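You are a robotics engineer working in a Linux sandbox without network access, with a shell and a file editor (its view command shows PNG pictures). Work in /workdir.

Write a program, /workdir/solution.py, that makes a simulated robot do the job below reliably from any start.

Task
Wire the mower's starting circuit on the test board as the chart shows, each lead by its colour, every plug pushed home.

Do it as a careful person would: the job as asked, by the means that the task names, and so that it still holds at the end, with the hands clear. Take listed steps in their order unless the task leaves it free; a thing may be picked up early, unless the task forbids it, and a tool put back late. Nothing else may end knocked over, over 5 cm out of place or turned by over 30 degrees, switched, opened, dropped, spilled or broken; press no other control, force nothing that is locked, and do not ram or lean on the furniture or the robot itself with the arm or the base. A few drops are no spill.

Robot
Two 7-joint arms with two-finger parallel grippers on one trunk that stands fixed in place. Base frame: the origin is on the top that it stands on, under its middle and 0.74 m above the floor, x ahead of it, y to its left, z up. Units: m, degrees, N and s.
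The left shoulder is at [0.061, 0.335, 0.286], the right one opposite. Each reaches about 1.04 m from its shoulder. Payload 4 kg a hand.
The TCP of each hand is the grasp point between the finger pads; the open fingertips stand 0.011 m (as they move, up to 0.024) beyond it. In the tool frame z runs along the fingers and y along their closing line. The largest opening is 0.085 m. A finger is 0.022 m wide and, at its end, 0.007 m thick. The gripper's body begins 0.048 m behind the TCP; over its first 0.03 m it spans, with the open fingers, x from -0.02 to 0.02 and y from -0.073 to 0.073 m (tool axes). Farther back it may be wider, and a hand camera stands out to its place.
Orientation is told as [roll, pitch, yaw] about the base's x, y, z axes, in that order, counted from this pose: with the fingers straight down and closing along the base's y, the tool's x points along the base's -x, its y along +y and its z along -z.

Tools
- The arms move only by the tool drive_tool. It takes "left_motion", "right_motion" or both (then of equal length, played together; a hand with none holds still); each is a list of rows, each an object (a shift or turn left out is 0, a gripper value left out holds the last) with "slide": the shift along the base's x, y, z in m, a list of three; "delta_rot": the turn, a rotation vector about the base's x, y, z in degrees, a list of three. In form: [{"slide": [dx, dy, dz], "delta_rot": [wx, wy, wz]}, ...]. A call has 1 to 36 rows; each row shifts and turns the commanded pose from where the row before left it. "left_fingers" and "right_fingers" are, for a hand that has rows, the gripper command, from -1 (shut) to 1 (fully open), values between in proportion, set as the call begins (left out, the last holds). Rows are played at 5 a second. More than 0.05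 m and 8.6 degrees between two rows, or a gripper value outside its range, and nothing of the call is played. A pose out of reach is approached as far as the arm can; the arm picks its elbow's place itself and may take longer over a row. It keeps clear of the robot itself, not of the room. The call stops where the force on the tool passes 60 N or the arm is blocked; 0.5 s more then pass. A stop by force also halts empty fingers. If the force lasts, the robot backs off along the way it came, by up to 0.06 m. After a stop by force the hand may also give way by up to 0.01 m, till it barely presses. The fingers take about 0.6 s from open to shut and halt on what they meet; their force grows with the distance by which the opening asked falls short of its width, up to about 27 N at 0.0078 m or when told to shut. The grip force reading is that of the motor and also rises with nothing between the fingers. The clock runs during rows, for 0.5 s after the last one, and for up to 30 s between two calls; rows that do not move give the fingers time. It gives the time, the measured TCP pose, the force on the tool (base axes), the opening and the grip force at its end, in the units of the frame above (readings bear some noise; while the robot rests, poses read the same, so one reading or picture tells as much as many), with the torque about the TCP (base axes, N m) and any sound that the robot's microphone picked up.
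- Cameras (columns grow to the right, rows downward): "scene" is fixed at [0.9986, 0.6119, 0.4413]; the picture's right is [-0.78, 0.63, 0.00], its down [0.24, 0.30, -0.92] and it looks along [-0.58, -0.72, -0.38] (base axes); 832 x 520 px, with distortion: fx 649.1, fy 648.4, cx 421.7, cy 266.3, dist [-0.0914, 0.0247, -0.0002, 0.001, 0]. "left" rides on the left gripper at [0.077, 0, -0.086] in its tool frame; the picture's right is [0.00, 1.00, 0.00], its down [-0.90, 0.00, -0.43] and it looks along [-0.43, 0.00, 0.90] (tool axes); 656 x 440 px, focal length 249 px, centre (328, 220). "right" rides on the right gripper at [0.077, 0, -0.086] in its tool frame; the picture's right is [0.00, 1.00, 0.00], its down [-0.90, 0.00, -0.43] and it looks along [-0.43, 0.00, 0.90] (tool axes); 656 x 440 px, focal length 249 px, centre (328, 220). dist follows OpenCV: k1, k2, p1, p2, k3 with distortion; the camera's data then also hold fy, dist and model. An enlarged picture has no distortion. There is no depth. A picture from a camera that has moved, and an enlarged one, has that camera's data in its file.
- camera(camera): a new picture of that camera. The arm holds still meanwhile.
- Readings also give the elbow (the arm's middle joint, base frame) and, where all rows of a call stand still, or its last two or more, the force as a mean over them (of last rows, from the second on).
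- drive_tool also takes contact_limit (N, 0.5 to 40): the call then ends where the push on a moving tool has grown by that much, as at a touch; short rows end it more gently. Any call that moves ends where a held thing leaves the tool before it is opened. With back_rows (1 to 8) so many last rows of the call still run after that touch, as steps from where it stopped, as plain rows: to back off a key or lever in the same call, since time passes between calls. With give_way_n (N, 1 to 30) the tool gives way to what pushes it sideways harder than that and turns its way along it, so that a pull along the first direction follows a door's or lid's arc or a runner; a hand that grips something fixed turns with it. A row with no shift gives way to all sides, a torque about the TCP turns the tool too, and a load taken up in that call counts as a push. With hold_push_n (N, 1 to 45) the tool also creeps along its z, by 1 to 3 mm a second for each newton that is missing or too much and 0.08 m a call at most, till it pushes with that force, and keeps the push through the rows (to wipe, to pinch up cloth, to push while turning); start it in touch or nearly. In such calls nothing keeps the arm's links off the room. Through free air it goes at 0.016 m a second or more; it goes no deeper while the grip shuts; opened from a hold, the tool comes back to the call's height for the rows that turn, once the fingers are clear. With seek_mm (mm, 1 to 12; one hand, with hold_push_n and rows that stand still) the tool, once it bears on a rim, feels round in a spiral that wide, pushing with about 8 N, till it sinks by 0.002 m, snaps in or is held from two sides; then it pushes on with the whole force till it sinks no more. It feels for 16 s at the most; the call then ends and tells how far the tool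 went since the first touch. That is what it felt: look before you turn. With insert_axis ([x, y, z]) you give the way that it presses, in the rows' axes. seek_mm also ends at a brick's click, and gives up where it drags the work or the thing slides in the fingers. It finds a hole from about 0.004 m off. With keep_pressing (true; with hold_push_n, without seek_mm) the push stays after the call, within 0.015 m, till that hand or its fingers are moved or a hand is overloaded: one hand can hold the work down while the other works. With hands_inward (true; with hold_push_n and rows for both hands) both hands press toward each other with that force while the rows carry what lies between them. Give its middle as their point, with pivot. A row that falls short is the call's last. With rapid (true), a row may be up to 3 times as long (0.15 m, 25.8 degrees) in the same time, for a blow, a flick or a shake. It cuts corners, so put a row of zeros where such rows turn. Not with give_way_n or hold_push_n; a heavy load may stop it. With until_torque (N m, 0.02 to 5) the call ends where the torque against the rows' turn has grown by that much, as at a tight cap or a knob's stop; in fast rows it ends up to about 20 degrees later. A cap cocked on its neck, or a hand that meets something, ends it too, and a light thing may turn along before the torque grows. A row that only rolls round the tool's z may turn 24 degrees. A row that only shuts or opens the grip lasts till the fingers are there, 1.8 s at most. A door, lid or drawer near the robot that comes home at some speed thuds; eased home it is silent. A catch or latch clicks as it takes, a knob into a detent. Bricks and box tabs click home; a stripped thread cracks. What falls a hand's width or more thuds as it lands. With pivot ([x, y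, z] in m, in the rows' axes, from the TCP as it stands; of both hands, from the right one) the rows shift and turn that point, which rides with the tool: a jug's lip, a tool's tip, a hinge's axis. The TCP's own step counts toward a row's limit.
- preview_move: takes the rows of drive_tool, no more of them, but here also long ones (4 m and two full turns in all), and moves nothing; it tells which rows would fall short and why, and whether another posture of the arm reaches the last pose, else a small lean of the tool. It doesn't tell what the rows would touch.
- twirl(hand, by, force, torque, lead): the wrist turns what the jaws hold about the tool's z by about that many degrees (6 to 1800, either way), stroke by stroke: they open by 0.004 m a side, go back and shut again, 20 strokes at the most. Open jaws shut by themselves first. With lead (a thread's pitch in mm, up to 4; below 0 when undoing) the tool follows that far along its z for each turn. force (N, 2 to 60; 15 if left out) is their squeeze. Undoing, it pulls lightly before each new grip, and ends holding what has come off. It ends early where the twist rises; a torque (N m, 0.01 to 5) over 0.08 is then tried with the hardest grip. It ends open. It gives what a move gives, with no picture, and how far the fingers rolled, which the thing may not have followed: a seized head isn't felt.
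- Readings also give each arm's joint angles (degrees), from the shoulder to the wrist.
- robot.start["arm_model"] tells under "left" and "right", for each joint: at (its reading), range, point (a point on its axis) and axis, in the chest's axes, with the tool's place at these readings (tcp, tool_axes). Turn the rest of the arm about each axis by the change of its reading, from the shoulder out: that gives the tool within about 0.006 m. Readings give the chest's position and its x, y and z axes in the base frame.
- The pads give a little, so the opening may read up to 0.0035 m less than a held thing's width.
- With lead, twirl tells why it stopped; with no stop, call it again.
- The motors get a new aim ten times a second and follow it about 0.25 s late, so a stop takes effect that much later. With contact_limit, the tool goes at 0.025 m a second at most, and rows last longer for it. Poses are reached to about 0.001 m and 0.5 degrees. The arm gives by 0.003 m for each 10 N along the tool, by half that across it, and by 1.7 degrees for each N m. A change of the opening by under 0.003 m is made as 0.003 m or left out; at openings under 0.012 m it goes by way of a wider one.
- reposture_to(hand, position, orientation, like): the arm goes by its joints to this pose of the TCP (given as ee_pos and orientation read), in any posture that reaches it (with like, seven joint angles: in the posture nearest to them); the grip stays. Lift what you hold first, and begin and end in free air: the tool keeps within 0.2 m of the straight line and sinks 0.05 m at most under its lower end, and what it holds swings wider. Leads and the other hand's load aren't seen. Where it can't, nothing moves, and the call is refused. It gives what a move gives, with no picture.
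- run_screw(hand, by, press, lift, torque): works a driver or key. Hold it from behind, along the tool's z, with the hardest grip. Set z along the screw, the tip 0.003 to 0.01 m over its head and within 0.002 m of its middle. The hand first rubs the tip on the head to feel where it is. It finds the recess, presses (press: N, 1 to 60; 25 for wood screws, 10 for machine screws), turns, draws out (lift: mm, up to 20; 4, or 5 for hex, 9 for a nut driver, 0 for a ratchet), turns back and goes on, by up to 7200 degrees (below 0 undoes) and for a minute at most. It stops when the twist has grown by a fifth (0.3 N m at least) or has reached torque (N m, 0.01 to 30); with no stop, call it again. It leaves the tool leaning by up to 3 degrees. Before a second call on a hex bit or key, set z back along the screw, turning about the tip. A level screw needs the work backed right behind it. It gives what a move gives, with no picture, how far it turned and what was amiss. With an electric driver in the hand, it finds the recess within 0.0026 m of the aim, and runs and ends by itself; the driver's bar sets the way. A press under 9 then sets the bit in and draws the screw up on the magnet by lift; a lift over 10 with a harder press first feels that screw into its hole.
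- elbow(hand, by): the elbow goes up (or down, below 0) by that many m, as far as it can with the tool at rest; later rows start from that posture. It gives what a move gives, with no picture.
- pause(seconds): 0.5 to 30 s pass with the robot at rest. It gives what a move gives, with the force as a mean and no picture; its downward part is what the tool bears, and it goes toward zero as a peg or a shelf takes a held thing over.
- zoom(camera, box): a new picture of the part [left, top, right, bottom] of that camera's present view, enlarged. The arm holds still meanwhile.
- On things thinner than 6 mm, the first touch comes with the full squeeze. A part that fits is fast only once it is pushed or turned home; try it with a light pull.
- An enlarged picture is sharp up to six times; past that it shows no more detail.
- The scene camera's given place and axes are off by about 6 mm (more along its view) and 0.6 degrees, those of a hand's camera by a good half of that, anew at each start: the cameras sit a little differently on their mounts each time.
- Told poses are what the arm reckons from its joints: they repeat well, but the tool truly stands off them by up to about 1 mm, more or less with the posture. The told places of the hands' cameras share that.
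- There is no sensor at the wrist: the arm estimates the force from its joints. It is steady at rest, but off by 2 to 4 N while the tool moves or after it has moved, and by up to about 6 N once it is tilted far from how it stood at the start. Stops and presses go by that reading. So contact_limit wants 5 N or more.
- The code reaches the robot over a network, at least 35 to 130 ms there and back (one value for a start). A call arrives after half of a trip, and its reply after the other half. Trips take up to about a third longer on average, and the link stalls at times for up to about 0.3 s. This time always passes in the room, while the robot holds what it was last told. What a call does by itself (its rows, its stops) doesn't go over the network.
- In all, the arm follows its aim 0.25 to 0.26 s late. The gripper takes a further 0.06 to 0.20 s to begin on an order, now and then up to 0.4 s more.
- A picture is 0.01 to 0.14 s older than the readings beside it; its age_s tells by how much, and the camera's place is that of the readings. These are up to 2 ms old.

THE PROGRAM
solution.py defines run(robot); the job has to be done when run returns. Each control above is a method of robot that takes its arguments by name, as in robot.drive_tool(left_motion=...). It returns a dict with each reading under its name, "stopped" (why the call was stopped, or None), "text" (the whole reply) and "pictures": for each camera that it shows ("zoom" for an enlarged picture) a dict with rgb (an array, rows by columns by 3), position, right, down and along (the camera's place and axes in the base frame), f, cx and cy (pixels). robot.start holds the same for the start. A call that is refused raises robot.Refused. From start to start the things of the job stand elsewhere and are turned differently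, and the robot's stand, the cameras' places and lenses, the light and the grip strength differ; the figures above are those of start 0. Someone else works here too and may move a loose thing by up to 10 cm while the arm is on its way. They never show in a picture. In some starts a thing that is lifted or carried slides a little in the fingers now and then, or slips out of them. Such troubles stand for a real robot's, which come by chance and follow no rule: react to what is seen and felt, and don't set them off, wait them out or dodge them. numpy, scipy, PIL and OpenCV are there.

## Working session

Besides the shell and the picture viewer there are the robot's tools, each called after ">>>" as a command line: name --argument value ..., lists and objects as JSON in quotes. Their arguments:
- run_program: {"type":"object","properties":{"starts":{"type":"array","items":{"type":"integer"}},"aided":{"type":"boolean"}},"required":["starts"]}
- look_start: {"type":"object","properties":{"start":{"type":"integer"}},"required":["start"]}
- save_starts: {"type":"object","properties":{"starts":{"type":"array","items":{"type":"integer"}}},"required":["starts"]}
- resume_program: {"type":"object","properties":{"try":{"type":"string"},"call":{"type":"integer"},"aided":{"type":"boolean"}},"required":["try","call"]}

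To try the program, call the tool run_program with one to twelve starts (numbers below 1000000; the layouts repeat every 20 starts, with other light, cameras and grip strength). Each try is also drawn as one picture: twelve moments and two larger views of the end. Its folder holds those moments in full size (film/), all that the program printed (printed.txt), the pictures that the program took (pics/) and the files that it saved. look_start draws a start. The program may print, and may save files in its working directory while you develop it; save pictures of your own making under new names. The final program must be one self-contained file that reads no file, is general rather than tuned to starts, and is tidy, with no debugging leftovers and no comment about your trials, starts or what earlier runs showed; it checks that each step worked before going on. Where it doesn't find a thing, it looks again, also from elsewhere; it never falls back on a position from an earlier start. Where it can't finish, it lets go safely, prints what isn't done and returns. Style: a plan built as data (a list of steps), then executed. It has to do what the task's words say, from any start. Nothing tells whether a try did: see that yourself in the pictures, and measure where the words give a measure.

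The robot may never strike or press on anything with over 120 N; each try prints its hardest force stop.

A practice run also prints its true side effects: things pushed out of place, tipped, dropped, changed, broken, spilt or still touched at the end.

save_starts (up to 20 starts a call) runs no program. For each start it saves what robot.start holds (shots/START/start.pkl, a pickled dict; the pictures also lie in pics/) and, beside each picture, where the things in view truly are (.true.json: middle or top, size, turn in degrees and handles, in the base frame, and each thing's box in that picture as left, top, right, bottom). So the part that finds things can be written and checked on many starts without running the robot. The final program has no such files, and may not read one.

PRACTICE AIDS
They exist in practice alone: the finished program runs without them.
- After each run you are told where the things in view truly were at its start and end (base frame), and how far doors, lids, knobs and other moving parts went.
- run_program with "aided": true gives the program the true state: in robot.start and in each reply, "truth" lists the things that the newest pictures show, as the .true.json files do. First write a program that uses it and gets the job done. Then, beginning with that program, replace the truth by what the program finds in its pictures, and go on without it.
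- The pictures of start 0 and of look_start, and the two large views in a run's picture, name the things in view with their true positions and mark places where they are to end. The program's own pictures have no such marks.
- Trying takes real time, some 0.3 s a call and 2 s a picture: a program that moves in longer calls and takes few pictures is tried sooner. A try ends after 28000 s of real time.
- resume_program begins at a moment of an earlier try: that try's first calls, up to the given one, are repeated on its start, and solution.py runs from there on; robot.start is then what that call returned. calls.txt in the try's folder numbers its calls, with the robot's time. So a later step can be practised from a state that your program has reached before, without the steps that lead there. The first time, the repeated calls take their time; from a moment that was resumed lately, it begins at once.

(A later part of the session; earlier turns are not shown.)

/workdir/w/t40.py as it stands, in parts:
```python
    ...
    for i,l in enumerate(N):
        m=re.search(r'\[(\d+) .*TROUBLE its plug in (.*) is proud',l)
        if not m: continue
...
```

```bash
cd /workdir; cat src/c_arm.py; sed -n 1,90p src/b_vision.py; cat w/dev.py w/held.py; ls runs | tail -30
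```

```text
# ---------------------------------------------------------------------------------------------
# The arms and the room they move in
# ---------------------------------------------------------------------------------------------

SWIVELS = span(75 * DEG, 15 * DEG)  # the elbow's places round the line from shoulder to wrist
JOINT_WEIGHTS = np.array([1.0, 1.0, 0.7, 1.0, 0.5, 0.7, 0.3])
REST = np.radians([70, 15, 0, 70, 0, 95, 0])  # high up and out to the arm's own side
FINGERTIP, PAD_HALF = np.array([0.0, 0.0, 0.024]), 0.011
DOWNWARD = np.diag([1.0, -1.0, -1.0])  # the tool's axes with the fingers down and the camera toward x


def hand_balls(opening):
    """Balls that fill the hand, as rows of x, y, z and radius in the tool's frame."""
    gap = opening / 2
    paired = [(0.007, gap + 0.004, 0.019, 0.005), (-0.007, gap + 0.004, 0.019, 0.005),
              (0, gap + 0.003, 0.003, 0.012), (0, gap + 0.004, -0.012, 0.013), (0, gap + 0.016, -0.032, 0.019),
              (0, 0.049, -0.058, 0.02), (0, 0.051, -0.08, 0.02), (0, 0.02, -0.07, 0.025), (0, 0.02, -0.095, 0.027),
              (0.057, 0.03, -0.158, 0.026)]
    single = [(-0.043, 0, -0.095, 0.02), (-0.043, 0, -0.115, 0.02), (0.05, 0, -0.11, 0.02), (0.081, 0, -0.102, 0.023),
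              (0.057, 0, -0.158, 0.026), (0, 0, -0.125, 0.044), (0, 0, -0.16, 0.048), (0, 0, -0.21, 0.052),
              (0, 0, -0.26, 0.052), (0, 0, -0.31, 0.056)]
    return np.concatenate([paired, np.multiply(paired, [1, -1, 1, 1]), single])


def carried(position, rotation, points):
    """Points of the tool's frame in the base frame, for one or many poses of the tool."""
    return position[..., None, :] + points @ transposed(rotation)


def crowding(clearance, wanted):
    """The cost of having less clearance than wanted; none at all is ruled out."""
    return np.where(clearance < 0, np.inf, (np.maximum(wanted - clearance, 0) / wanted) ** 2)


def cheapest(costs, count):
    """The indices of the few least costs that are finite."""
    order = np.argsort(costs)[:count]
    return order[np.isfinite(costs[order])]


class Arm:
    """An arm's joints, from the robot's own model."""

    def __init__(self, start, hand):
        model, chest, middle = start["arm_model"][hand], np.array(start["chest axes"]), start["chest position"]
        self.at, self.limits = np.radians(model["at"]), np.radians(model["range"]).T
        self.limits[0, 3] = 12 * DEG  # an arm stretched further can't be steered
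        self.pivots, self.axes = model["point"] @ chest + middle, unit(model["axis"] @ chest)
        self.tcp, self.tool = model["tcp"] @ chest + middle, (model["tool_axes"] @ chest).T
        tcp, _, pivots, axes = self.forward(np.zeros(7))
        self.signs = np.sign(axes.sum(1))
        self.shoulder = np.r_[pivots[0, :2], pivots[1, 2]]
        self.upper, self.fore, self.wrist = np.diff(np.r_[pivots[1::2, 2], tcp[2]])
        self.offsets = np.diff(pivots[[0, 2, 4], 1])
        self.rest = REST * self.signs * [np.sign(self.shoulder[1]), 1, 1, 1, 1, 1, 1]

    def forward(self, joints):
        """The tool's position and rotation and the joints' pivots and axes at these joint angles."""
        rotation, shift, pivots, axes = np.eye(3), np.zeros(joints.shape[:-1] + (3,)), [], []
        for i in range(7):
            pivots.append(rotation @ self.pivots[i] + shift)
            axes.append(rotation @ self.axes[i] + 0 * shift)
            turn = Rotation.from_rotvec(np.reshape(joints[..., i] - self.at[i], (-1, 1)) * self.axes[i])
            rotation = rotation @ turn.as_matrix().reshape(joints.shape[:-1] + (3, 3))
            shift = pivots[-1] - rotation @ self.pivots[i]
        return rotation @ self.tcp + shift, rotation @ self.tool, np.stack(pivots, -2), np.stack(axes, -2)

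    def postures(self, position, rotation):
        """For each tool pose, the joint angles, elbow and wrist for every swivel and both flips of the wrist."""
        aim = way = (position - self.wrist * rotation[..., 2] - self.shoulder)[..., None, :]
        for _ in range(3):
            reach = np.linalg.norm(way, axis=-1, keepdims=True)
            along = way / reach
            above = unit(UP - along * along[..., 2:])
            outward = np.cos(SWIVELS)[:, None] * above + np.sin(SWIVELS)[:, None] * np.cross(along, above)
            cosine = np.clip((self.upper ** 2 + reach ** 2 - self.fore ** 2) / (2 * self.upper * reach), -1, 1)
            upper = cosine * along + np.sqrt(1 - cosine ** 2) * outward
            side = np.where((upper * aim)[..., :2].sum(-1) < 0, -1, 1)
            angles = [bearing(upper * side[..., None]), side * np.arccos(np.clip(upper[..., 2], -1, 1))]
            first = spin(2, angles[0]) @ spin(1, angles[1])
            fore = turned(transposed(first), unit(way - self.upper * upper))
            angles += [bearing(fore), np.arccos(fore[..., 2])]
            second = first @ spin(2, angles[2]) @ spin(1, angles[3])
            way = aim - self.offsets[0] * first[..., 1] - self.offsets[1] * second[..., 1]
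        rest = transposed(second) @ (rotation * [-1, -1, 1])[..., None, :, :]
        angles += [bearing(rest[..., 2]), np.arccos(np.clip(rest[..., 2, 2], -1, 1)),
                   np.arctan2(rest[..., 2, 1], -rest[..., 2, 0])]
        joints = np.stack(angles, -1)
        flipped = wrap(joints * [1, 1, 1, 1, 1, -1, 1] + [0, 0, 0, 0, np.pi, 0, np.pi])
        joints = np.concatenate([joints, flipped], -2) * self.signs
        return joints, self.shoulder + self.upper * upper, self.shoulder + aim

    def strain(self, joints):
        """The cost of joint angles near their limits."""
        margin = np.minimum(joints - self.limits[0], self.limits[1] - joints)
        return crowding(margin - 3 * DEG, 15 * DEG).sum(-1)

    def capsules(self, joints):
        """The arm above its shoulder as capsules: one end, the other, radius."""
        tcp, _, pivots, _ = self.forward(joints)
        return [(pivots[1], pivots[3], 0.06), (pivots[3], pivots[5], 0.06), (pivots[5], tcp, 0.1)]


class Room:
    """What the arms have to keep clear of."""

    def __init__(self, arms):
        self.board = self.chart = None
        self.plugged = set()  # the sockets that hold a plug
        self.posts = [(arm.shoulder * [1, 1, 0], arm.shoulder, 0.05) for arm in arms.values()]
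        self.posts += [(np.zeros(3), np.array([-0.2, 0, 1.0]), 0.035), (np.zeros(3), np.array([0.04, 0, 0.08]), 0.05)]
        self.arms = {hand: arm.capsules(arm.rest) for hand, arm in arms.items()}

    def socket(self, name):
        return placed(self.board, SOCKETS[name])

    def tall_things(self, points, hand, own_base=True):
        """The distance from the robot's other parts, from the chart and from the unseen room behind the robot."""
        posts = [post for name, post in zip(HANDS + (None, None), self.posts) if own_base or name != hand]
        posts += self.arms[other(hand)]
        distance = np.min([segment_distance(points, a, b) - radius for a, b, radius in posts], 0)
        distance = np.minimum(distance, box_distance(points, (-9, -9, -9), (-0.07, 9, 0.27)))
        if self.chart is not None:
            local = relative(self.chart, points)
            top = CHART_HEIGHT * np.sin(CHART_SLOPE)
            body = box_distance(local, (-CHART_DEPTH, -CHART_HALF_WIDTH, -9), (0, CHART_HALF_WIDTH, top))
            face = local[..., 0] * np.sin(CHART_SLOPE) + local[..., 2] * np.cos(CHART_SLOPE)
            distance = np.minimum(distance, np.maximum(body, face) - 0.005)
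        return distance

    def in_sight(self, view, hand, points):
        """Which of the points the picture shows with neither the board, the chart nor the robot before them."""
        seen = view.shows(points)
        shown = points[seen]
        sights = shown + np.array([0, 0.04, 0.1, 0.2, 0.35, 0.5, 0.65])[:, None, None] * (view.eye - shown)
        seen[seen] = ~hidden_by_board(self.board, view.eye, shown) & (self.tall_things(sights, hand) > 0).all(0)
        return seen

    def low_things(self, points):
        """The distance from the board and the plugs in it, with the rise of their cords."""
        distance = np.full(points.shape[:-1], 0.05)
        if self.board is not None:
            local = relative(self.board, points)
            near = (np.abs(local) < [0.2, 0.3, 0.26]).all(-1)
            local = local[near]
            distances = [box_distance(local, low, high) for low, high, _ in BOARD_BOXES]
            for name in self.plugged:
                foot = np.array(SOCKETS[name])
                distances.append(segment_distance(local, foot, foot + UP * 0.055) - 0.007)
            distance[near] = np.minimum(np.min(distances, 0), 0.05)
        return distance

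    def hand_cost(self, hand, position, rotation, balls, wanted=0.015):
        """The cost of the hand's nearness to things, at each of the tool's poses."""
        centres, radii = carried(position, rotation, balls[:, :3]), balls[:, 3]
        low = np.minimum(self.low_things(centres), np.where(radii > 0.015, centres[..., 2], 1)) - radii
        low = np.where(low + radii < 0.05, low, 1)
        tall = self.tall_things(centres, hand) - radii
        return crowding(low.min(-1), wanted) + crowding(tall.min(-1), 0.04)

    def link_cost(self, hand, shoulder, elbow, wrist):
        """The cost of the upper arm's and the forearm's nearness to things."""
        points = [shoulder + t * (elbow - shoulder) for t in (0.6, 1.0)]
        points += [elbow + t * (wrist - elbow) for t in (0.25, 0.5, 0.75)]
        points = np.stack(points, -2)
        clearance = np.minimum(self.tall_things(points, hand, own_base=False), points[..., 2] - 0.15)
        return crowding(clearance.min(-1) - 0.055, 0.05)


def other(hand):
    return HANDS[1 - HANDS.index(hand)]


# ---------------------------------------------------------------------------------------------
# Pictures
# ---------------------------------------------------------------------------------------------

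class View:
    """A picture with its camera. mount is the camera's error: a shift and a turn in its own axes."""

    def __init__(self, picture, mount=np.zeros(6)):
        self.picture, self.cover = picture, None
        self.rgb = np.asarray(picture["rgb"], np.float32)
        self.size = np.array(self.rgb.shape[1::-1])
        self.focal = np.array([picture["f"], picture.get("fy", picture["f"])])
        self.centre = np.array([picture["cx"], picture["cy"]])
        self.radial = picture["dist"][:2] if "dist" in picture else None
        self.remount(mount)

    def remount(self, mount):
        axes = np.array([self.picture[name] for name in ("right", "down", "along")], float)
        self.eye = self.picture["position"] + mount[:3] @ axes
        self.axes = Rotation.from_rotvec(mount[3:]).as_matrix().T @ axes
        return self

    def project(self, points):
        local = (points - self.eye) @ self.axes.T
        flat = local[..., :2] / np.maximum(local[..., 2:], 1e-3)
        if self.radial is not None:
            r2 = np.minimum((flat ** 2).sum(-1, keepdims=True), 1.5)
            flat = flat * (1 + self.radial[0] * r2 + self.radial[1] * r2 ** 2)
        return flat * self.focal + self.centre

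    def scale(self, point):
        """Pixels to the metre at this point."""
        return self.focal[0] / ((point - self.eye) @ self.axes[2])

    def inside(self, pixels, border=2):
        return ((pixels > border) & (pixels < self.size - border)).all(-1)

    def sample(self, image, pixels):
        """The image's values at these pixels, interpolated."""
        flat = pixels.reshape(-1, 2).astype(np.float32) - 0.5
        count = len(flat)
        flat = np.resize(flat, (count // 4096 + 1, 4096, 2))
        values = cv2.remap(image, flat, None, cv2.INTER_LINEAR, borderMode=cv2.BORDER_REPLICATE)
        return values.reshape((-1,) + image.shape[2:])[:count].reshape(pixels.shape[:-1] + image.shape[2:])

    def shows(self, points):
        """Which points lie in the picture and not behind the robot's own parts."""
        pixels = self.project(points)
        if self.cover is None:
            return self.inside(pixels)
        return self.inside(pixels) & (self.sample(self.cover, pixels) > (points - self.eye) @ self.axes[2])

    def cover_with(self, balls):
        """Notes how far the camera sees at each pixel, with these balls (x, y, z, radius) in its way."""
        self.cover = np.full(self.rgb.shape[:2], 9, np.float32)
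        depths = (balls[:, :3] - self.eye) @ self.axes[2]
        for i in np.argsort(-depths):
            if depths[i] > balls[i, 3] + 0.01:
                size = int(self.focal[0] * balls[i, 3] / depths[i] * 1.15) + 2
                cv2.circle(self.cover, tuple(int(c) for c in self.project(balls[i, :3])), size, float(depths[i]), -1)


def blurred(image, sigma):
    return cv2.GaussianBlur(np.asarray(image, np.float32), (0, 0), sigma)


def correlation(samples, pattern):
    """Normalised correlation along the last axis."""
    return (unit(samples - samples.mean(-1, keepdims=True)) * unit(pattern - pattern.mean())).sum(-1)


def best_apart(poses, scores, count, apart=0.06):
    """The best few poses that lie apart from one another."""
    scores, best = scores.copy(), []
    while len(best) < count and scores.max() > -np.inf:
        best.append(poses[scores.argmax()])
        scores[np.linalg.norm(poses[:, :2] - best[-1][:2], axis=1) < apart] = -np.inf
    return best


# ---- the board -------------------------------------------------------------------------------

LOOKS = {  # brightness, yellowness
    "table": (0.8, 0.0), "wood": (0.8, 0.55), "dark": (0.0, 0.0), "brass": (0.8, 1.0), "grey": (0.6, -0.1)}


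def board_surface(step):
    """Points on the board's parts and on the table round it, with how they look."""
    points, looks = [], []
    for low, high, material in [((-0.135, -0.24, -0.001), (0.135, 0.24, 0.0), "table")] + BOARD_BOXES:
import sys,glob,pickle,time,os; sys.path.insert(0,'/workdir/w')
exec(''.join(open(f).read() for f in sorted(glob.glob('/workdir/src/*.py'))))
def note(*a): print(*[_fmt(x) for x in a])
from show import sheet
def load(d,tag=None):
    out=[]
    with open(d+'/log.pkl','rb') as f:
        while True:
            try: e=pickle.load(f)
            except EOFError: break
            if tag and tag not in e['tag']: continue
            e['picture']['rgb']=cv2.imdecode(e['picture']['rgb'],1); out.append(e)
    return out
def viewof(e,mount=None):
    v=View(e['picture'],(e['mount'] if e['mount'] is not None else np.zeros(6)) if mount is None else mount)
    if e['pose'] is not None:
        b=hand_balls(e['opening']); b[:,:3]=carried(*e['pose'],b[:,:3]); v.cover_with(b)
    return v
def lab(e,im=None):
    im=e['picture']['rgb'].copy() if im is None else im
    cv2.putText(im,f"{e['call']} {e['hand'][0]} {e['tag'][:34]}",(5,20),0,.7,(0,255,0),2); return im
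def draw(im,v,m,u,col=(0,255,0),r=20):
    for p in PlugImage(v,'red',Plug(0,m,u)).edges(m[None],u[None])[0][0]: cv2.circle(im,(int((p[0]-.5)*16),int((p[1]-.5)*16)),r,col,-1,cv2.LINE_AA,4)
if __name__=='__main__':
    # dev.py run cols scale [tag | call numbers]
    L=load(sys.argv[1]); a=sys.argv[4:]
    if a and a[0].isdigit(): L=[e for e in L if str(e['call']) in a]
    elif a: L=[e for e in L if any(x in e['tag'] for x in a)]
    sheet([lab(e) for e in L],int(sys.argv[2]),'/workdir/w/a.png',float(sys.argv[3]))
from t27 import *
PLUG_RINGS = np.array([  # the circles that show on a plug: how far along it, radius, weight
    (0.015, 0.0059, 3), (-0.001, 0.006, 0.7), (-0.004, 0.006, 0.7), (-0.007, 0.006, 0.7), (-0.012, 0.006, 1.5),
    (-0.013, 0.0048, 1), (-0.013, 0.004, 1), (-0.022, 0.003, 1), (-0.022, 0.0022, 0.5),
    (0.003,0.006,-1),(0.007,0.006,-1),(0.011,0.006,-1),(-0.0095,0.006,-1),(-0.016,0.0037,-1),(-0.019,0.0033,-1)])

def edge_maps(view, blur):
    image = blurred(np.log(view.rgb + 12), blur)
    return [cv2.Sobel(image, -1, *o, scale=1/8) for o in ((1, 0), (0, 1))]

ANG=np.radians(np.linspace(-54,54,21))
def ring_points(view, middles, axes, side, rings=None):
    rings=PLUG_RINGS if rings is None else rings
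    near = np.cross(axes, side); near *= np.sign((near*(view.eye-middles)).sum(-1))[:,None]
    along=np.repeat(rings[:,0],len(ANG)); r=np.repeat(rings[:,1],len(ANG)); a=np.tile(ANG,len(rings))
    return middles[:,None]+along[:,None]*axes[:,None]+(r*np.cos(a))[:,None]*near[:,None]+(r*np.sin(a))[:,None]*side

def ring_scores(view, G, middles, axes, side, rings=None, s0=0.03):
    rings=PLUG_RINGS if rings is None else rings
    px=view.project(ring_points(view,middles,axes,side,rings)).reshape(len(middles),len(rings),len(ANG),2)
    t=unit(np.gradient(px,axis=2))
    g=view.sample(G[0],px)*t[...,1:]-view.sample(G[1],px)*t[...,:1]
    s=np.linalg.norm(g.reshape(g.shape[:2]+(3,-1,3)).mean(3),axis=-1)
    return (s/(s+s0)).mean(-1)

def truth_candidates(e):
    pos,R=e['pose']; tilt=e['t']['tilt']*DEG
    a=np.linspace(0,np.pi,3601); U=np.c_[np.cos(a),0*a,np.sin(a)]
    U=np.r_[U,-U]@R.T
    miss=np.abs(np.arccos(np.clip(-U[:,2],-1,1))-tilt)
    i=np.nonzero((miss<=np.roll(miss,1))&(miss<=np.roll(miss,-1))&(miss<miss.min()+0.02))[0]
    U=U[i]
    if e['t']['tilt']>45: U=U[[np.argmax(U@R[:,2])]]
    return [(e['c']-0.004*u,u) for u in U]
def grip(e):
    R=e['pose'][1]; return round(np.degrees(np.arcsin(-R[2,2]))), 0 if R[2,0]<0 else 180
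def search(view,G,m,u,side,half,step,rings=None):
    rings=PLUG_RINGS if rings is None else rings
    sight=m-view.eye; sight=unit(sight-side*(sight@side)); perp=np.cross(side,sight)
    X=grid(*[span(h,s) for h,s in zip(half,step)])
    M=m+X[:,:1]*sight+X[:,1:2]*perp+X[:,3:]*side; A=u*np.cos(X[:,2:3])+np.cross(side,u)*np.sin(X[:,2:3])
    S=np.concatenate([ring_scores(view,G,M[i:i+2000],A[i:i+2000],side,rings=rings)@rings[:,2]/10 for i in range(0,len(X),2000)])
    k=S.argmax(); return M[k],A[k],S[k],X,S
def drawr(im,view,m,u,side,col=(0,255,0)):
    for p in view.project(ring_points(view,m[None],u[None],side,PLUG_RINGS[PLUG_RINGS[:,2]>0]))[0][::2]: cv2.circle(im,(int((p[0]-.5)*16),int((p[1]-.5)*16)),10,col,-1,cv2.LINE_AA,4)
if __name__=='__main__':
    D=[]
    for e in H[::3]:
        if 2<e['t']['tilt']<45: continue
        e=pic(e); v=viewof(e); G=edge_maps(v,0.8); side=e['pose'][1][:,1]
        C=truth_candidates(e); m,u=C[0]; u=unit(np.mean([c[1] for c in C],0)); m=m-side*((m-e['pose'][0])@side)
        D.append([e,v,G,side,m,u,m,u])
    print(len(D))
    for it in range(3):
        for d in D:
            e,v,G,side,m,u=d[:6]
            m,u,s,_,_=search(v,G,m,u,side,(0,0.0018,3*DEG,0.0008),(1,0.00015,0.5*DEG,0.0004))
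            m,u,s,_,_=search(v,G,m,u,side,(0,0.00015,.5*DEG,0.0003),(1,0.00005,0.17*DEG,0.00015)); d[6:]=m,u
        for k in range(9):
            cand=PLUG_RINGS[k]+grid(span(0.0015,0.0001),span(0.0006 if k>4 else 0,0.0001),[0])
            S=np.mean([ring_scores(d[1],d[2],d[6][None],d[7][None],d[3],cand)[0] for d in D],0)
            PLUG_RINGS[k]=cand[S.argmax()]; print(k,np.round(cand[S.argmax()]*1000,2)[:2],S.max().round(2),end='; ')
        print()
    cand=grid(np.arange(-0.0125,0.017,0.0002),[0.006],[0]); S=np.mean([ring_scores(d[1],d[2],d[6][None],d[7][None],d[3],cand)[0] for d in D],0)
    print([(round(c*1000,1),round(float(s),2)) for c,s in zip(cand[:,0],S)])
    E=np.array([np.r_[(d[6]-d[4])@d[0]['pose'][1]*1000,np.cross(d[5],d[7])@d[3]/DEG] for d in D]); print(E.mean(0),E.std(0))
014_start14
015_start0
015_start1
015_start10
015_start14
016_start102
016_start103
016_start104
016_start105
016_start106
016_start107
016_start108
016_start109
016_start111
016_start112
016_start113
016_start115
017_start201
017_start204
017_start205
017_start206
017_start207
017_start208
017_start209
017_start210
017_start212
017_start214
017_start215
017_start217
018_start205
```

```bash
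cd /workdir; cp -r src w/src_ctx6; for d in runs/017_*; do echo "== $d: $(tail -1 $d/printed.txt | cut -c1-100)"; grep TROUBLE $d/notes.txt | sed 's/^\[[^]]*\] TROUBLE //' | sed 's/0\.0[0-9]* m/X/' | cut -c1-70 | sort | uniq -c | sort -rn | head -6; done
```

```text
== runs/017_start201: plugged 4 proud set() failures [10, 0, 6, 6]
      8 no loose plug of it was found
      4 its plug isn't where it was seen
      3 it took too many attempts
      2 its plug in solenoid OUT is gone
      2 its plug in motor - is gone
      1 the left arm didn't get there (stopped (left hand): the held thing lef
== runs/017_start204: plugged 2 proud set() failures [6, 0, 7, 10]
      7 no loose plug of it was found
      5 no way was found to handle its plug
      3 it took too many attempts
      2 its plug isn't where it was seen
      2 its plug in battery - is gone
      1 the hole of battery - wasn't found
== runs/017_start205: plugged 6 proud set() failures [1, 0, 0, 7]
      4 no loose plug of it was found
      2 its plug in battery - is gone
      2 it took too many attempts
      1 its plug in solenoid COIL is proud
      1 its plug in battery - is proud
== runs/017_start206: plugged 1 proud {'solenoid IN'} failures [10, 9, 8, 10]
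     17 no way was found to handle its plug
      4 it took too many attempts
      3 the hole of solenoid IN wasn't found
      3 its plug in solenoid OUT is proud
      2 its plug isn't where it was seen
      2 its plug in solenoid COIL is gone
== runs/017_start207: plugged 5 proud {'solenoid OUT'} failures [0, 0, 7, 8]
      4 no way was found to handle its plug
      3 its plug isn't where it was seen
      2 its plug in solenoid OUT is proud
      2 its plug in battery - is gone
      2 it took too many attempts
      1 the left arm didn't get there (stopped (left hand): the held thing lef
== runs/017_start208: plugged 3 proud {'battery +'} failures [8, 7, 6, 11]
      8 no way was found to handle its plug
      5 no loose plug of it was found
      4 its plug isn't where it was seen
      4 its plug in battery + is proud
      4 it took too many attempts
      3 its plug in solenoid OUT is proud
== runs/017_start209: plugged 0 proud set() failures [6, 8, 7, 8]
     13 no loose plug of it was found
      4 it took too many attempts
      2 something is in the way to its plug
      2 its plug in battery - is gone
      1 the right arm didn't get there (stopped (right hand): the held thing l
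      1 the left arm didn't get there (None)
== runs/017_start210: plugged 6 proud set() failures [1, 0, 2, 5]
      2 no loose plug of it was found
      2 its plug in battery - is gone
      2 it took too many attempts
      1 the right arm didn't get there (stopped (right hand): the held thing l
      1 something is in the way to its plug
      1 reposture_to was refused: it found no way there; nothing moved
== runs/017_start212: plugged 4 proud set() failures [2, 1, 7, 11]
     11 no way was found to handle its plug
      2 its plug isn't where it was seen
      2 it took too many attempts
      1 the hole of solenoid COIL wasn't found
      1 the fingers shut to X, which isn't a plug alone
      1 no loose plug of it was found
== runs/017_start214: plugged 6 proud set() failures [9, 3, 2, 4]
      4 no loose plug of it was found
      4 its plug in battery - is gone
      3 its plug isn't where it was seen
      2 its plug in solenoid COIL is gone
      2 it took too many attempts
      1 the hole of motor + wasn't found
== runs/017_start215: plugged 4 proud {'switch START'} failures [6, 6, 1, 10]
      9 no loose plug of it was found
      4 no way was found to handle its plug
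      4 it took too many attempts
      2 its plug in battery - is gone
      1 the fingers shut to X, which isn't a plug alone
      1 reposture_to was refused: it found no way there; nothing moved
== runs/017_start217: plugged 7 proud set() failures [0, 0, 0, 0]
      1 it took too many attempts
```

```bash
cd /workdir; cat runs/017_*/notes.txt | grep "found" | grep -v TROUBLE | awk '{ if ($5=="TRUE"||$5=="FALSE") print $4,$5,$7,$8}' | python3 -c "
import sys,numpy as np
R=[l.split() for l in sys.stdin]
for c in ('yellow','red','blue','black'):
    for t in ('TRUE','FALSE'):
        s=np.array([[float(r[2]),float(r[3])] for r in R if r[0]==c and r[1]==t])
        if len(s):
            ok=(s[:,0]>0.62)&(s[:,1]>0.2)
            print(c,t,len(s),'pass',ok.sum(),np.percentile(s[:,0],[0,5,25,50,75,95,100]).round(2),np.percentile(s[:,1],[0,5,25,50,75,95,100]).round(2))
"; cat runs/017_*/notes.txt | grep "inspect " | head -60 | cut -c1-120
```

```text
yellow TRUE 133 pass 125 [0.54 0.62 0.76 0.83 0.86 0.92 0.93] [0.33 0.46 0.65 0.69 0.71 0.74 0.79]
yellow FALSE 263 pass 24 [0.41 0.47 0.52 0.55 0.59 0.64 0.88] [0.12 0.23 0.31 0.35 0.4  0.47 0.58]
red TRUE 99 pass 94 [0.55 0.65 0.76 0.85 0.88 0.9  0.9 ] [0.34 0.58 0.66 0.68 0.7  0.72 0.73]
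red FALSE 28 pass 4 [0.46 0.51 0.53 0.56 0.59 0.66 0.67] [0.23 0.24 0.29 0.34 0.36 0.37 0.39]
blue TRUE 177 pass 163 [0.45 0.61 0.72 0.8  0.85 0.88 0.91] [0.24 0.49 0.64 0.66 0.67 0.69 0.75]
blue FALSE 78 pass 10 [0.46 0.49 0.53 0.56 0.59 0.67 0.7 ] [0.17 0.2  0.27 0.32 0.35 0.43 0.61]
black TRUE 169 pass 149 [0.43 0.55 0.72 0.79 0.83 0.86 0.9 ] [0.19 0.35 0.43 0.51 0.56 0.62 0.67]
black FALSE 416 pass 36 [0.28 0.42 0.51 0.55 0.58 0.65 0.75] [0.02 0.18 0.25 0.29 0.34 0.39 0.51]
[1575 t2764] == inspect the plugs
[1577 t2768] inspect solenoid COIL 0.17 [-0.6 -0.1  7.2] socket 0.58 true [ 279.  319. -817.]
[1578 t2768] inspect switch START 0.19 [ 1.   0.6 -3.6] socket 0.68 true [ 189.  452. -797.]
[1579 t2768] inspect battery + 0.65 [0.6 0.  1.5] socket 0.22 true [ 0. -0.  0.]
[1580 t2768] inspect solenoid IN 0.46 [-0.2 -0.1 -2.6] socket 0.13 true [-0.  0.  0.]
[1581 t2768] inspect solenoid OUT 0.67 [-0.4  0.2 -0.6] socket 0.16 true [-0.  0.  0.]
[1582 t2768] inspect motor + 0.21 [ 0.4  0.1 -0.8] socket 0.47 true [ -4. -11.  -2.]
[1583 t2768] inspect battery - 0.22 [ 0.2 -0.2 -0.6] socket 0.19 true [ 0. -0.  0.]
[1584 t2768] inspect motor - 0.27 [ 0.1 -0.1 -1.2] socket 0.75 true [-105. -176.   46.]
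[1589 t2781] inspect solenoid COIL 0.28 [-0.1 -0.7 10.9] socket 0.42 true [ 279.  319. -817.]
[1590 t2781] inspect switch START 0.07 [-0.3  0.2 -1.2] socket 0.55 true [ 189.  452. -797.]
[1591 t2781] inspect battery + 0.64 [0.3 0.1 0.3] socket 0.26 true [ 0. -0.  0.]
[1592 t2781] inspect solenoid IN 0.65 [-0.4 -0.2 -0. ] socket 0.14 true [-0.  0.  0.]
[1593 t2781] inspect solenoid OUT 0.71 [ 0.2 -0.1  0.2] socket 0.23 true [-0.  0.  0.]
[1594 t2781] inspect motor + 0.29 [ 0.6 -0.3 -0.7] socket 0.81 true [ -4. -11.  -2.]
[1595 t2781] inspect battery - 0.47 [-0.1 -0.3 -0.1] socket 0.28 true [ 0. -0.  0.]
[1596 t2781] inspect motor - 0.19 [-0.   0.2 -0.5] socket 0.81 true [-105. -176.   46.]
[1601 t2794] inspect solenoid COIL 0.19 [ 0.4  0.1 -7.6] socket 0.52 true [ 279.  319. -817.]
[1602 t2794] inspect switch START 0.14 [-0.4 -1.3 -3. ] socket 0.59 true [ 189.  452. -797.]
[1603 t2794] inspect battery + 0.64 [0.5 0.3 0.3] socket 0.23 true [ 0. -0.  0.]
[1604 t2794] inspect solenoid IN 0.52 [-0.2  0.2 -0.4] socket 0.11 true [-0.  0.  0.]
[1605 t2794] inspect solenoid OUT 0.63 [-0.4  0.4 -0.1] socket 0.18 true [-0.  0.  0.]
[1606 t2794] inspect motor + 0.21 [ 0.5  0.3 -0.1] socket 0.33 true [ -4. -11.  -2.]
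[1607 t2794] inspect battery - 0.39 [0.  0.8 0.1] socket 0.25 true [ 0. -0.  0.]
[1608 t2794] inspect motor - 0.13 [-0.5 -0.5  0.3] socket 0.64 true [-105. -176.   46.]
[1339 t2427] == inspect the plugs
[1343 t2434] inspect solenoid COIL 0.15 [ 0.4 -0.1 -3.8] socket 0.68 true [-60. 294. -77.]
[1344 t2434] inspect switch START 0.25 [-0.1  1.  -3.7] socket 0.69 true [-170.  436.  -57.]
[1345 t2434] inspect battery + 0.65 [ 0.7 -0.3  1.7] socket 0.25 true [-0. -0.  0.]
[1346 t2434] inspect solenoid IN 0.66 [-0.5 -0.8  0. ] socket 0.15 true [-0.  0.  0.]
[1347 t2434] inspect solenoid OUT 0.2 [-1.5 -1.6  3.3] socket 0.37 true [ -0. -14.  -5.]
[1348 t2434] inspect motor + 0.37 [ 0.5 -0.7 -4. ] socket 0.78 true [-110.   79.   15.]
[1349 t2434] inspect battery - 0.15 [-0.9  0.4  5.5] socket 0.65 true [10. 17. -4.]
[1350 t2434] inspect motor - 0.37 [ 0.7 -0.7 -1.7] socket 0.83 true [ -95. -159.   42.]
[1356 t2448] inspect solenoid COIL 0.19 [ 0.5 -0.2 -8. ] socket 0.53 true [-60. 294. -77.]
[1357 t2448] inspect switch START 0.02 [-0.4  0.2  0.8] socket 0.5 true [-170.  436.  -57.]
[1358 t2448] inspect battery + 0.66 [-0.6  0.2 -0.4] socket 0.31 true [-0. -0.  0.]
[1359 t2448] inspect solenoid IN 0.67 [-0.9  0.3 -0.7] socket 0.24 true [-0.  0.  0.]
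[1360 t2448] inspect solenoid OUT 0.21 [-0. -1.  3.] socket 0.5 true [ -0. -14.  -5.]
[1361 t2448] inspect motor + 0.21 [ 0.1  0.1 -1.7] socket 0.86 true [-110.   79.   15.]
[1362 t2448] inspect battery - 0.15 [-0.4  0.6 -7.9] socket 0.19 true [10. 17. -4.]
[1363 t2448] inspect motor - 0.19 [-0.2  0.3 -1.1] socket 0.79 true [ -95. -159.   42.]
[1368 t2461] inspect solenoid COIL 0.19 [ 0.3 -0.1 -8. ] socket 0.55 true [-60. 294. -77.]
[1369 t2461] inspect switch START 0.13 [ 0.6  0.4 -3.7] socket 0.63 true [-170.  436.  -57.]
[1370 t2461] inspect battery + 0.63 [ 0.5 -0.6 -0.2] socket 0.25 true [-0. -0.  0.]
[1371 t2461] inspect solenoid IN 0.64 [-0.9 -0.2 -0.4] socket 0.17 true [-0.  0.  0.]
[1372 t2461] inspect solenoid OUT 0.12 [-0.7 -0.6 -0.9] socket 0.28 true [ -0. -14.  -5.]
[1373 t2461] inspect motor + 0.2 [-0.2 -0.3 -1.2] socket 0.55 true [-110.   79.   15.]
[1374 t2461] inspect battery - 0.16 [-0.  -0.6  0.8] socket 0.75 true [10. 17. -4.]
[1375 t2461] inspect motor - 0.12 [ 0.2 -0.1 -1.2] socket 0.72 true [ -95. -159.   42.]
[1148 t2033] == inspect the plugs
[1151 t2047] inspect solenoid COIL 0.6 [0.  0.7 0.3] socket 0.12 true [-0.  0.  0.]
[1152 t2047] inspect switch START 0.72 [-0.1  0.4  0.4] socket 0.19 true [ 0. -0.  0.]
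[1153 t2047] inspect battery + 0.67 [ 0.2  0.6 -0.7] socket 0.27 true [ 0. -0.  0.]
[1154 t2047] inspect solenoid IN 0.62 [-0.1  0.5  0.2] socket 0.13 true [-0.  0.  0.]
[1155 t2047] inspect motor + 0.32 [ 0.4  0.2 -1.9] socket 0.79 true [-110.   93.   20.]
[1156 t2047] inspect solenoid OUT 0.69 [0.1 0.4 0.5] socket 0.21 true [-0.  0.  0.]
[1157 t2047] inspect battery - 0.62 [-0.1  0.  -0.5] socket 0.27 true [ 0. -1.  1.]
[1158 t2047] inspect motor - 0.3 [ 0.3  0.4 -1.2] socket 0.83 true [-105. -177.   47.]
[1160 t2051] inspect solenoid COIL 0.58 [-0.6  0.4 -0.2] socket 0.2 true [-0.  0.  0.]
```

```bash
cd /workdir; for d in runs/017_*; do echo "== $d"; grep -E "TROUBLE|== wire|SEATED" $d/notes.txt | sed 's/^\[\([0-9]*\) t[0-9]*\]/\1/' | awk '/== wire/{n=0; printf "\n  %s:", $5; next} {n++; if(n<=4){ $2=($2=="TROUBLE"?"!":$2); printf " | %s", substr($0,1,52)}}'; echo; done
```

```text
== runs/017_start201

  yellow: | 112 ! its plug in solenoid COIL is gone | 152 ! its plug isn't where it was seen | 195 ! its plug isn't where it was seen | 317 ! no loose plug of it was found
  red: | 610 SEATED battery + [ 0. -0. 0.] | 657 SEATED solenoid IN [-0. 0. 0.]
  blue: | 698 ! its plug in solenoid OUT is gone | 767 ! the left arm didn't get there (stopped (left h | 837 ! its plug in solenoid OUT is gone | 961 SEATED solenoid OUT [-0. 0. 0.]
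  black: | 1135 SEATED battery - [ 0. -0. 0.] | 1198 ! its plug in motor - is gone | 1276 ! its plug in motor - is gone | 1300 ! its plug isn't where it was seen
== runs/017_start204

  yellow: | 117 SEATED solenoid COIL [-0. 0. 0.] | 154 ! its plug in switch START is gone | 180 ! no way was found to handle its plug | 186 ! no way was found to handle its plug
  red: | 402 SEATED battery + [-0. -0. 0.] | 448 SEATED solenoid IN [-0. 0. 0.]
  blue: | 490 ! its plug in motor + is gone | 579 SEATED motor + [-0. 0. 0.] | 604 ! no loose plug of it was found | 636 ! no loose plug of it was found
  black: | 896 ! the hole of battery - wasn't found | 977 ! its plug in battery - is gone | 1072 ! its plug in battery - is gone | 1120 ! no loose plug of it was found
== runs/017_start205

  yellow: | 140 ! its plug in solenoid COIL is proud | 220 SEATED switch START [ 0. -0. 0.] | 298 SEATED solenoid COIL [-0. 0. 0.]
  red: | 335 SEATED battery + [ 0. -0. 0.] | 400 SEATED solenoid IN [-0. 0. 0.]
  blue: | 445 SEATED solenoid OUT [-0. 0. 0.] | 760 ! it took too many attempts
  black: | 807 ! its plug in battery - is gone | 900 SEATED battery - [ 0. -0. 0.] | 918 ! no loose plug of it was found | 939 ! no loose plug of it was found
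== runs/017_start206

  yellow: | 129 ! its plug in solenoid COIL is gone | 217 ! its plug in solenoid COIL is gone | 274 ! no way was found to handle its plug | 321 ! no way was found to handle its plug
  red: | 614 ! the hole of battery + wasn't found | 657 ! its plug in battery + is proud | 773 SEATED solenoid IN [-0. 0. 0.] | 800 ! its plug isn't where it was seen
  blue: | 1264 ! the left arm didn't get there (stopped (left  | 1313 ! its plug in solenoid OUT is proud | 1338 ! the fingers shut to 0.0040 m, which isn't a p | 1414 ! its plug in solenoid OUT is proud
  black: | 1702 ! its plug in battery - is gone | 1788 ! its plug in battery - is gone | 1843 ! no way was found to handle its plug | 1894 ! no way was found to handle its plug
== runs/017_start207

  yellow: | 110 SEATED solenoid COIL [-1. 0. 0.] | 179 SEATED switch START [ 0. -0. 0.]
  red: | 218 SEATED battery + [-0. -0. 0.] | 255 SEATED solenoid IN [-1. 0. 0.]
  blue: | 385 ! its plug in solenoid OUT is proud | 447 ! its plug in solenoid OUT is proud | 517 ! the left arm didn't get there (stopped (left h | 565 SEATED solenoid OUT [-1. 0. 0.]
  black: | 787 ! its plug in battery - is gone | 894 ! its plug in battery - is gone | 928 ! its plug isn't where it was seen | 1021 ! its plug in motor - is gone
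== runs/017_start208

  yellow: | 113 ! its plug in solenoid COIL is proud | 189 ! its plug in switch START is gone | 256 SEATED switch START [1. 0. 1.] | 273 ! no way was found to handle its plug
  red: | 419 ! its plug in battery + is proud | 502 ! its plug in solenoid IN is proud | 536 ! the left arm didn't get there (stopped (left h | 572 ! the left arm didn't get there (stopped (left h
  blue: | 886 ! its plug in solenoid OUT is proud | 976 ! its plug in solenoid OUT is proud | 1139 SEATED solenoid OUT [-1. -1. 7.] | 1163 ! no loose plug of it was found
  black: | 1372 ! its plug in motor - is gone | 1422 ! no loose plug of it was found | 1465 ! no way was found to handle its plug | 1508 ! no loose plug of it was found
== runs/017_start209

  yellow: | 130 ! its plug in solenoid COIL is gone | 140 ! something is in the way to its plug | 369 SEATED solenoid COIL [0. 0. 0.] | 392 ! no loose plug of it was found
  red: | 633 SEATED battery + [-1. 0. 0.] | 674 ! its plug in solenoid IN is proud | 705 ! no loose plug of it was found | 722 ! no loose plug of it was found
  blue: | 1036 ! its plug in solenoid OUT is proud | 1088 ! no loose plug of it was found | 1152 ! the left arm didn't get there (None) | 1292 SEATED solenoid OUT [1. 0. 0.]
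  black: | 1416 ! its plug in battery - is gone | 1477 ! its plug in motor - is proud | 1593 ! its plug in motor - is gone | 1647 ! no loose plug of it was found
== runs/017_start210

  yellow: | 95 ! the right arm didn't get there (stopped (right  | 134 SEATED solenoid COIL [ 0. -0. 0.] | 207 SEATED switch START [ 1. -0. 0.]
  red: | 246 SEATED battery + [ 1. -1. 0.] | 290 SEATED solenoid IN [-0. -0. 0.]
  blue: | 339 SEATED solenoid OUT [-0. -0. 0.] | 442 ! its plug slipped out of the fingers | 640 ! reposture_to was refused: it found no way ther | 640 ! it took too many attempts
  black: | 744 ! its plug in battery - is gone | 750 ! something is in the way to its plug | 846 ! its plug in battery - is gone | 1001 SEATED battery - [ 1. -1. 0.]
== runs/017_start212

  yellow: | 179 ! the hole of solenoid COIL wasn't found | 204 ! the fingers shut to 0.0000 m, which isn't a pl | 251 SEATED solenoid COIL [0. 0. 0.] | 298 SEATED switch START [-0. -0. 0.]
  red: | 340 ! its plug in battery + is proud | 503 SEATED solenoid IN [1. 0. 0.] | 545 SEATED battery + [-0. 0. 0.]
  blue: | 612 ! its plug in motor + is gone | 699 SEATED motor + [ 1. -0. 0.] | 720 ! no loose plug of it was found | 732 ! no way was found to handle its plug
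  black: | 1083 ! its plug in battery - is gone | 1142 ! no way was found to handle its plug | 1158 ! no way was found to handle its plug | 1169 ! no way was found to handle its plug
== runs/017_start214

  yellow: | 112 ! its plug in solenoid COIL is gone | 227 ! its plug isn't where it was seen | 299 ! its plug in solenoid COIL is gone | 359 ! its plug isn't where it was seen
  red: | 610 SEATED battery + [0. 1. 0.] | 655 ! its plug in solenoid IN is gone | 682 ! no loose plug of it was found | 704 ! no loose plug of it was found
  blue: | 864 SEATED solenoid OUT [1. 1. 0.] | 1025 ! reposture_to was refused: it found no way the | 1123 ! the hole of motor + wasn't found | 1167 SEATED motor + [1. 0. 0.]
  black: | 1208 ! its plug in battery - is gone | 1317 ! its plug in battery - is gone | 1436 ! its plug in battery - is gone | 1556 ! its plug in battery - is gone
== runs/017_start215

  yellow: | 122 ! its plug in solenoid COIL is gone | 161 ! its plug isn't where it was seen | 247 ! its plug in solenoid COIL is proud | 281 ! no way was found to handle its plug
  red: | 576 ! its plug in battery + is proud | 652 ! its plug in battery + is gone | 742 SEATED battery + [ 0. -0. 0.] | 759 ! no way was found to handle its plug
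  blue: | 933 SEATED solenoid OUT [-0. 0. 0.] | 1113 ! the fingers shut to 0.0000 m, which isn't a p | 1225 ! it took too many attempts
  black: | 1269 ! its plug in battery - is gone | 1346 ! its plug in battery - is gone | 1396 ! no loose plug of it was found | 1436 ! no loose plug of it was found
== runs/017_start217

  yellow: | 130 SEATED solenoid COIL [0. 0. 0.] | 210 SEATED switch START [1. 0. 0.]
  red: | 267 SEATED battery + [1. 0. 0.] | 304 SEATED solenoid IN [0. 0. 0.]
  blue: | 353 SEATED solenoid OUT [0. 0. 0.] | 641 ! it took too many attempts
  black: | 715 SEATED battery - [0. 0. 0.] | 754 SEATED motor - [0. 0. 0.]
```

```bash
cd /workdir; cat w/t38.py | head -40; for d in runs/017_*; do grep -B7 "is gone" $d/notes.txt | grep -E "peck|push 15|no neck|shoulder|gone" | sed 's/^\[\([0-9]*\) t[0-9]*\]/\1/' | tr '\n' '|' | sed 's/gone|/gone\n/g' | sed "s/^/${d:14} /" | sed 's/TROUBLE its plug in//' | cut -c1-190; done | head -60
```

```text
import re,glob
for d in sorted(glob.glob('/workdir/runs/017*')):
    N=open(d+'/notes.txt').read().splitlines()
    idx=[i for i,l in enumerate(N) if '] move ' in l]+[len(N)]
    for a,b in zip(idx,idx[1:]):
        B=N[a:b]; T='\n'.join(B)
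        if ' peck ' not in T: continue
        k=[float(x) for x in re.findall(r'kept (-?[\d.]+)',T)]; s=[float(x) for x in re.findall(r'slid (-?[\d.]+)',T)]
        wide=any(y>x+0.04 for x,y in zip(k,s))
        st=re.search(r'\[([^t\]]*)\]',B[0]).group(1).split(',')
        pecks=re.findall(r'depth (-?[\d.]+)',T); sh=re.findall(r'shoulder (\d+) tilt (-?\d+) ([\d.]+) [\d.]+ h ([\d.]+)',T)
        tr=re.findall(r'TROUBLE (.*)',T); se=re.findall(r'SEATED (.*)',T)
        if not wide: print(d[-3:],B[0].split()[0][1:],int(float(st[5])),int(float(st[6])),'pk',len(pecks),pecks[-1][:4],'p15',[x[:4] for x in re.findall(r'push 15 ([\d.]+)',T)],[(f,p[3:],h[:4]) for f,t,p,h in sh],'noneck' if 'no neck' in T else '',se[0].replace('.','') if se else '',tr[0][:40] if tr and not se else '')
201 106 peck 0 0 depth 6.806|107 push 15 9.647 0.012 None|110 no neck|112  solenoid COIL is gone
201 692 peck 0 0 depth 4.038|693 push 15 11.47 0.0115 None|696 no neck|698  solenoid OUT is gone
201 825 peck -6 0 depth -1.357|829 peck 8 0 depth 3.831|830 push 15 12.23 0.0115 None|835 no neck|837  solenoid OUT is gone
201 1027 peck 0 0 depth 5.717|1028 push 15 24.49 0.0115 None|1032 shoulder 34 tilt 62 0.012 0.012 h 6.369 None|1037 no neck|1039  motor + is gone
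201 1185 peck 0 -0.0016 depth 2.103|1190 peck 6 0 depth 3.972|1191 push 15 13.17 0.0115 None|1196 no neck|1198  motor - is gone
201 1268 peck 0 0 depth 5.126|1269 push 15 7.355 0.0115 None|1274 no neck|1276  motor - is gone
204 148 peck 0 0 depth 6.943|149 push 15 14.13 0.0116 None|152 no neck|154  switch START is gone
204 302 peck 3 0 depth 7.747|303 push 15 12.51 0.0116 None|307 no neck|309  solenoid COIL is gone
204 484 peck 0 0 depth 5.722|485 push 15 9.334 0.0119 None|488 no neck|490  motor + is gone
204 776 peck 0 0 depth 6.646|777 push 15 9.57 0.0116 None|781 no neck|783  solenoid OUT is gone
204 968 peck -4 -0.0016 depth -0.3811|971 peck 11 0 depth 4.723|972 push 15 20.89 0.0116 None|975 no neck|977  battery - is gone
204 1064 peck 0 0.0016 depth 7.137|1065 push 15 11.17 0.0119 None|1070 no neck|1072  battery - is gone
205 801 peck 3 0 depth 7.474|802 push 15 11.42 0.0115 None|805 no neck|807  battery - is gone
205 1002 peck 3 0 depth 7.65|1003 push 15 9.484 0.0115 None|1006 no neck|1008  battery - is gone
206 122 peck 0 0.0016 depth 6.639|123 push 15 10.62 0.0115 None|127 no neck|129  solenoid COIL is gone
206 209 peck 0 0 depth 7.718|210 push 15 9.509 0.0115 None|215 no neck|217  solenoid COIL is gone
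206 1221 peck -6 0 depth 1.895|1226 peck 8 0 depth 5.259|1227 push 15 10.21 0.0119 None|1230 no neck|1232  solenoid IN is gone
206 1581 peck 3 0 depth 6.825|1582 push 15 9.156 0.0119 None|1585 no neck|1587  solenoid OUT is gone
206 1695 peck -3 0 depth 6.782|1696 push 15 9.028 0.0119 None|1700 no neck|1702  battery - is gone
206 1782 peck 0 0 depth 7.6|1783 push 15 9.23 0.0115 None|1786 no neck|1788  battery - is gone
207 700 peck 0 -0.0016 depth 2.685|704 peck 6 0 depth 5.329|705 push 15 21.03 0.0116 None|710 no neck|712  solenoid OUT is gone
207 775 peck -8 0 depth 7.142|776 push 15 10.23 0.0116 None|780 shoulder 34 tilt 34 0.0052 0.0024 h 0.1347 None|785 no neck|787  battery - is gone
207 887 peck 3 0 depth 7.288|888 push 15 15.42 0.0116 None|892 no neck|894  battery - is gone
207 1013 peck 8 0 depth 7.435|1014 push 15 9.877 0.0116 None|1019 no neck|1021  motor - is gone
208 183 peck 0 0 depth 7.489|184 push 15 9.082 0.0117 None|187 no neck|189  switch START is gone
208 1365 peck 3 0 depth 7.571|1366 push 15 15.07 0.0121 None|1370 no neck|1372  motor - is gone
209 118 peck 0 -0.0016 depth 2.714|123 peck 6 0 depth 4.485|124 push 15 22.18 0.0115 None|128 no neck|130  solenoid COIL is gone
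209 1410 peck 3 0 depth 7.487|1411 push 15 9.038 0.012 None|1414 no neck|1416  battery - is gone
209 1587 peck 3 0 depth 6.38|1588 push 15 8.041 0.0115 None|1591 no neck|1593  motor - is gone
209 1718 peck 3 0 depth 7.4|1719 push 15 8.955 0.012 None|1724 no neck|1726  battery - is gone
210 738 peck 4 0.0016 depth 7.668|739 push 15 17.17 0.0115 None|742 no neck|744  battery - is gone
210 839 peck -3 0 depth 7.481|840 push 15 9.322 0.0115 None|844 no neck|846  battery - is gone
212 603 peck -6 0 depth -0.3862|606 peck 8 0 depth 4.05|607 push 15 13.37 0.0116 None|610 no neck|612  motor + is gone
212 951 peck 0 0 depth 7.414|952 push 15 10.41 0.0116 None|955 no neck|957  solenoid OUT is gone
212 1077 peck 0 0 depth 4.985|1078 push 15 22.12 0 None|1081 no neck|1083  battery - is gone
214 104 peck 0 0 depth 4.473|105 push 15 26.17 0.0116 None|110 no neck|112  solenoid COIL is gone
214 293 peck 0 0 depth 4.883|294 push 15 9.681 0.0116 None|297 no neck|299  solenoid COIL is gone
214 645 peck -3 0 depth 1.73|649 peck 0 0.0016 depth 3.682|650 push 15 9.017 0.012 None|653 no neck|655  solenoid IN is gone
214 1197 peck 0 0 depth 1.178|1200 peck 3 0 depth 4.431|1201 push 15 17.72 0.0116 None|1206 no neck|1208  battery - is gone
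214 1308 peck 0 -0.0016 depth 2.665|1311 peck 6 0 depth 4.591|1312 push 15 12.14 0.0116 None|1315 no neck|1317  battery - is gone
214 1428 peck 0 -0.0016 depth 8.115|1429 push 15 16.43 0.0116 None|1434 no neck|1436  battery - is gone
214 1542 peck 8 0 depth 4.81|1543 push 15 21.71 0.012 None|1549 shoulder 34 tilt 53 0.012 0.012 h 0.2961 None|1554 no neck|1556  battery - is gone
215 116 peck 0 0 depth 7.174|117 push 15 9.77 0.012 None|120 no neck|122  solenoid COIL is gone
215 646 peck 0 0 depth 6.941|647 push 15 14.54 0.0117 None|650 no neck|652  battery + is gone
215 1262 peck 3 0 depth 7.975|1263 push 15 14.99 0.012 None|1267 no neck|1269  battery - is gone
215 1340 peck 0 0 depth 8.174|1341 push 15 10.63 0.0117 None|1344 no neck|1346  battery - is gone
```

```bash
cd /workdir; sed -n 90,320p src/b_vision.py | grep -n "def find_socket" ; sed -n '/def find_socket/,/^def [a-eg-z]/p' src/b_vision.py | head -40; cat w/t40.py; cat w/t27.py
```

```text
132:def find_socket(view, hole):
def find_socket(view, hole):
    """Where the picture shows a socket, with its ring and its bushing, near this hole; and a score up to 1."""
    image, outward = blurred(np.log(view.rgb + 20), 0.8), heading(np.arange(48) * 7.5 * DEG)
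    rim = view.project(hole + BUSHING_RADIUS * outward)
    across = unit(np.roll(rim, 1, 0) - np.roll(rim, -1, 0))[:, ::-1] * [1, -1]
    across *= np.sign((across * (rim - rim.mean(0))).sum()) * view.scale(hole)
    sight, seen = unit(hole - view.eye), hole
    for reach, step in ((0.0036, 0.0003), (0.0003, 0.0001)):
        centres = seen + grid(span(reach, step), span(reach, step)) @ np.linalg.svd(sight[None])[2][1:]
        pixels = view.project(centres[:, None] + RING_RADIUS * outward)
        inner, ring, outer = (view.sample(image, pixels + side * 0.001 * across) for side in (-1, 0, 1))
        steps = np.linalg.norm([ring - inner, ring - outer, inner - outer], axis=-1)
        ridge = np.maximum(np.minimum(steps[0], steps[1]) - 0.5 * steps[2], 0)
        pixels = view.project(centres[:, None] + BUSHING_RADIUS * outward)
        inner, outer = (view.sample(image[..., 2], pixels + side * 0.0003 * across) for side in (-1, 1))
        scores = (np.tanh(ridge / 0.6) + np.tanh((inner - outer) / 0.3)).mean(1) / 2
        seen = centres[scores.argmax()]
    return seen, scores.max()


# ---- the chart -------------------------------------------------------------------------------

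def chart_pattern(step):
from dev import *
import re
T=pickle.load(open('T.pkl','rb'))
for d in sorted(glob.glob('/workdir/runs/017*')):
    N=open(d+'/notes.txt').read().splitlines(); M={int(l.split()[0]):l for l in open(d+'/moves.txt')}
    for i,l in enumerate(N):
        m=re.search(r'\[(\d+) .*TROUBLE its plug in (.*) is proud',l)
        if not m: continue
        c,name=int(m.group(1)),m.group(2); tr=None
        for call,tag,board,P in T[d[-3:]]:
            if call>c:
                h=placed(board,SOCKETS[name])+UP*0.011; Q=[(np.round((np.array(t['centre'])-h)*1000).tolist(),t.get('tilt')) for t in P if np.linalg.norm(t['centre']-h)<0.03]
                if Q: tr=(call,Q[0]); break
        sh=[x for x in N[max(0,i-6):i] if 'shoulder' in x]
        F=[re.search(r'F(\[.*?\]) op (\S+) (\S+)',M[int(x[1:].split()[0])]).groups() for x in sh]
        after=[x.split('] ')[1][:60] for x in N[i+1:i+12] if 'shoulder' in x][:2]
        print(d[-3:],c,name,tr,[f[0]+f[1] for f in F],[a.split(' h ')[1][:12] for a in after])
from dev import *
H=pickle.load(open('H.pkl','rb'))
def true_of(e):
    pos,R=e['pose']; c=e['c']; tilt=e['t']['tilt']*DEG
    # axis lies in the tool's x-z plane; its angle to the vertical is known
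    a=np.linspace(-np.pi,np.pi,7201); U=np.c_[np.cos(a),0*a,np.sin(a)]@R.T
    ok=np.abs(np.arccos(np.clip(np.abs(U[:,2]),0,1))-min(tilt,np.pi-tilt))
    return U,ok,c
def pic(e):
    e=dict(e); e['picture']={**e['picture'],'rgb':cv2.imdecode(e['picture']['rgb'],1)}; return e
if __name__=='__main__':
    ims=[]
    for run,call in [('201',94),('201',102),('210',688),('210',696),('210',660)]:
        e=pic([e for e in H if e['run']==run and e['call']==call][0]); ims.append(lab(e))
    e=pic([e for e in H if e['run']=='206'][0]); ims.append(lab(e))
    sheet(ims,3,'a.png',0.7)
```

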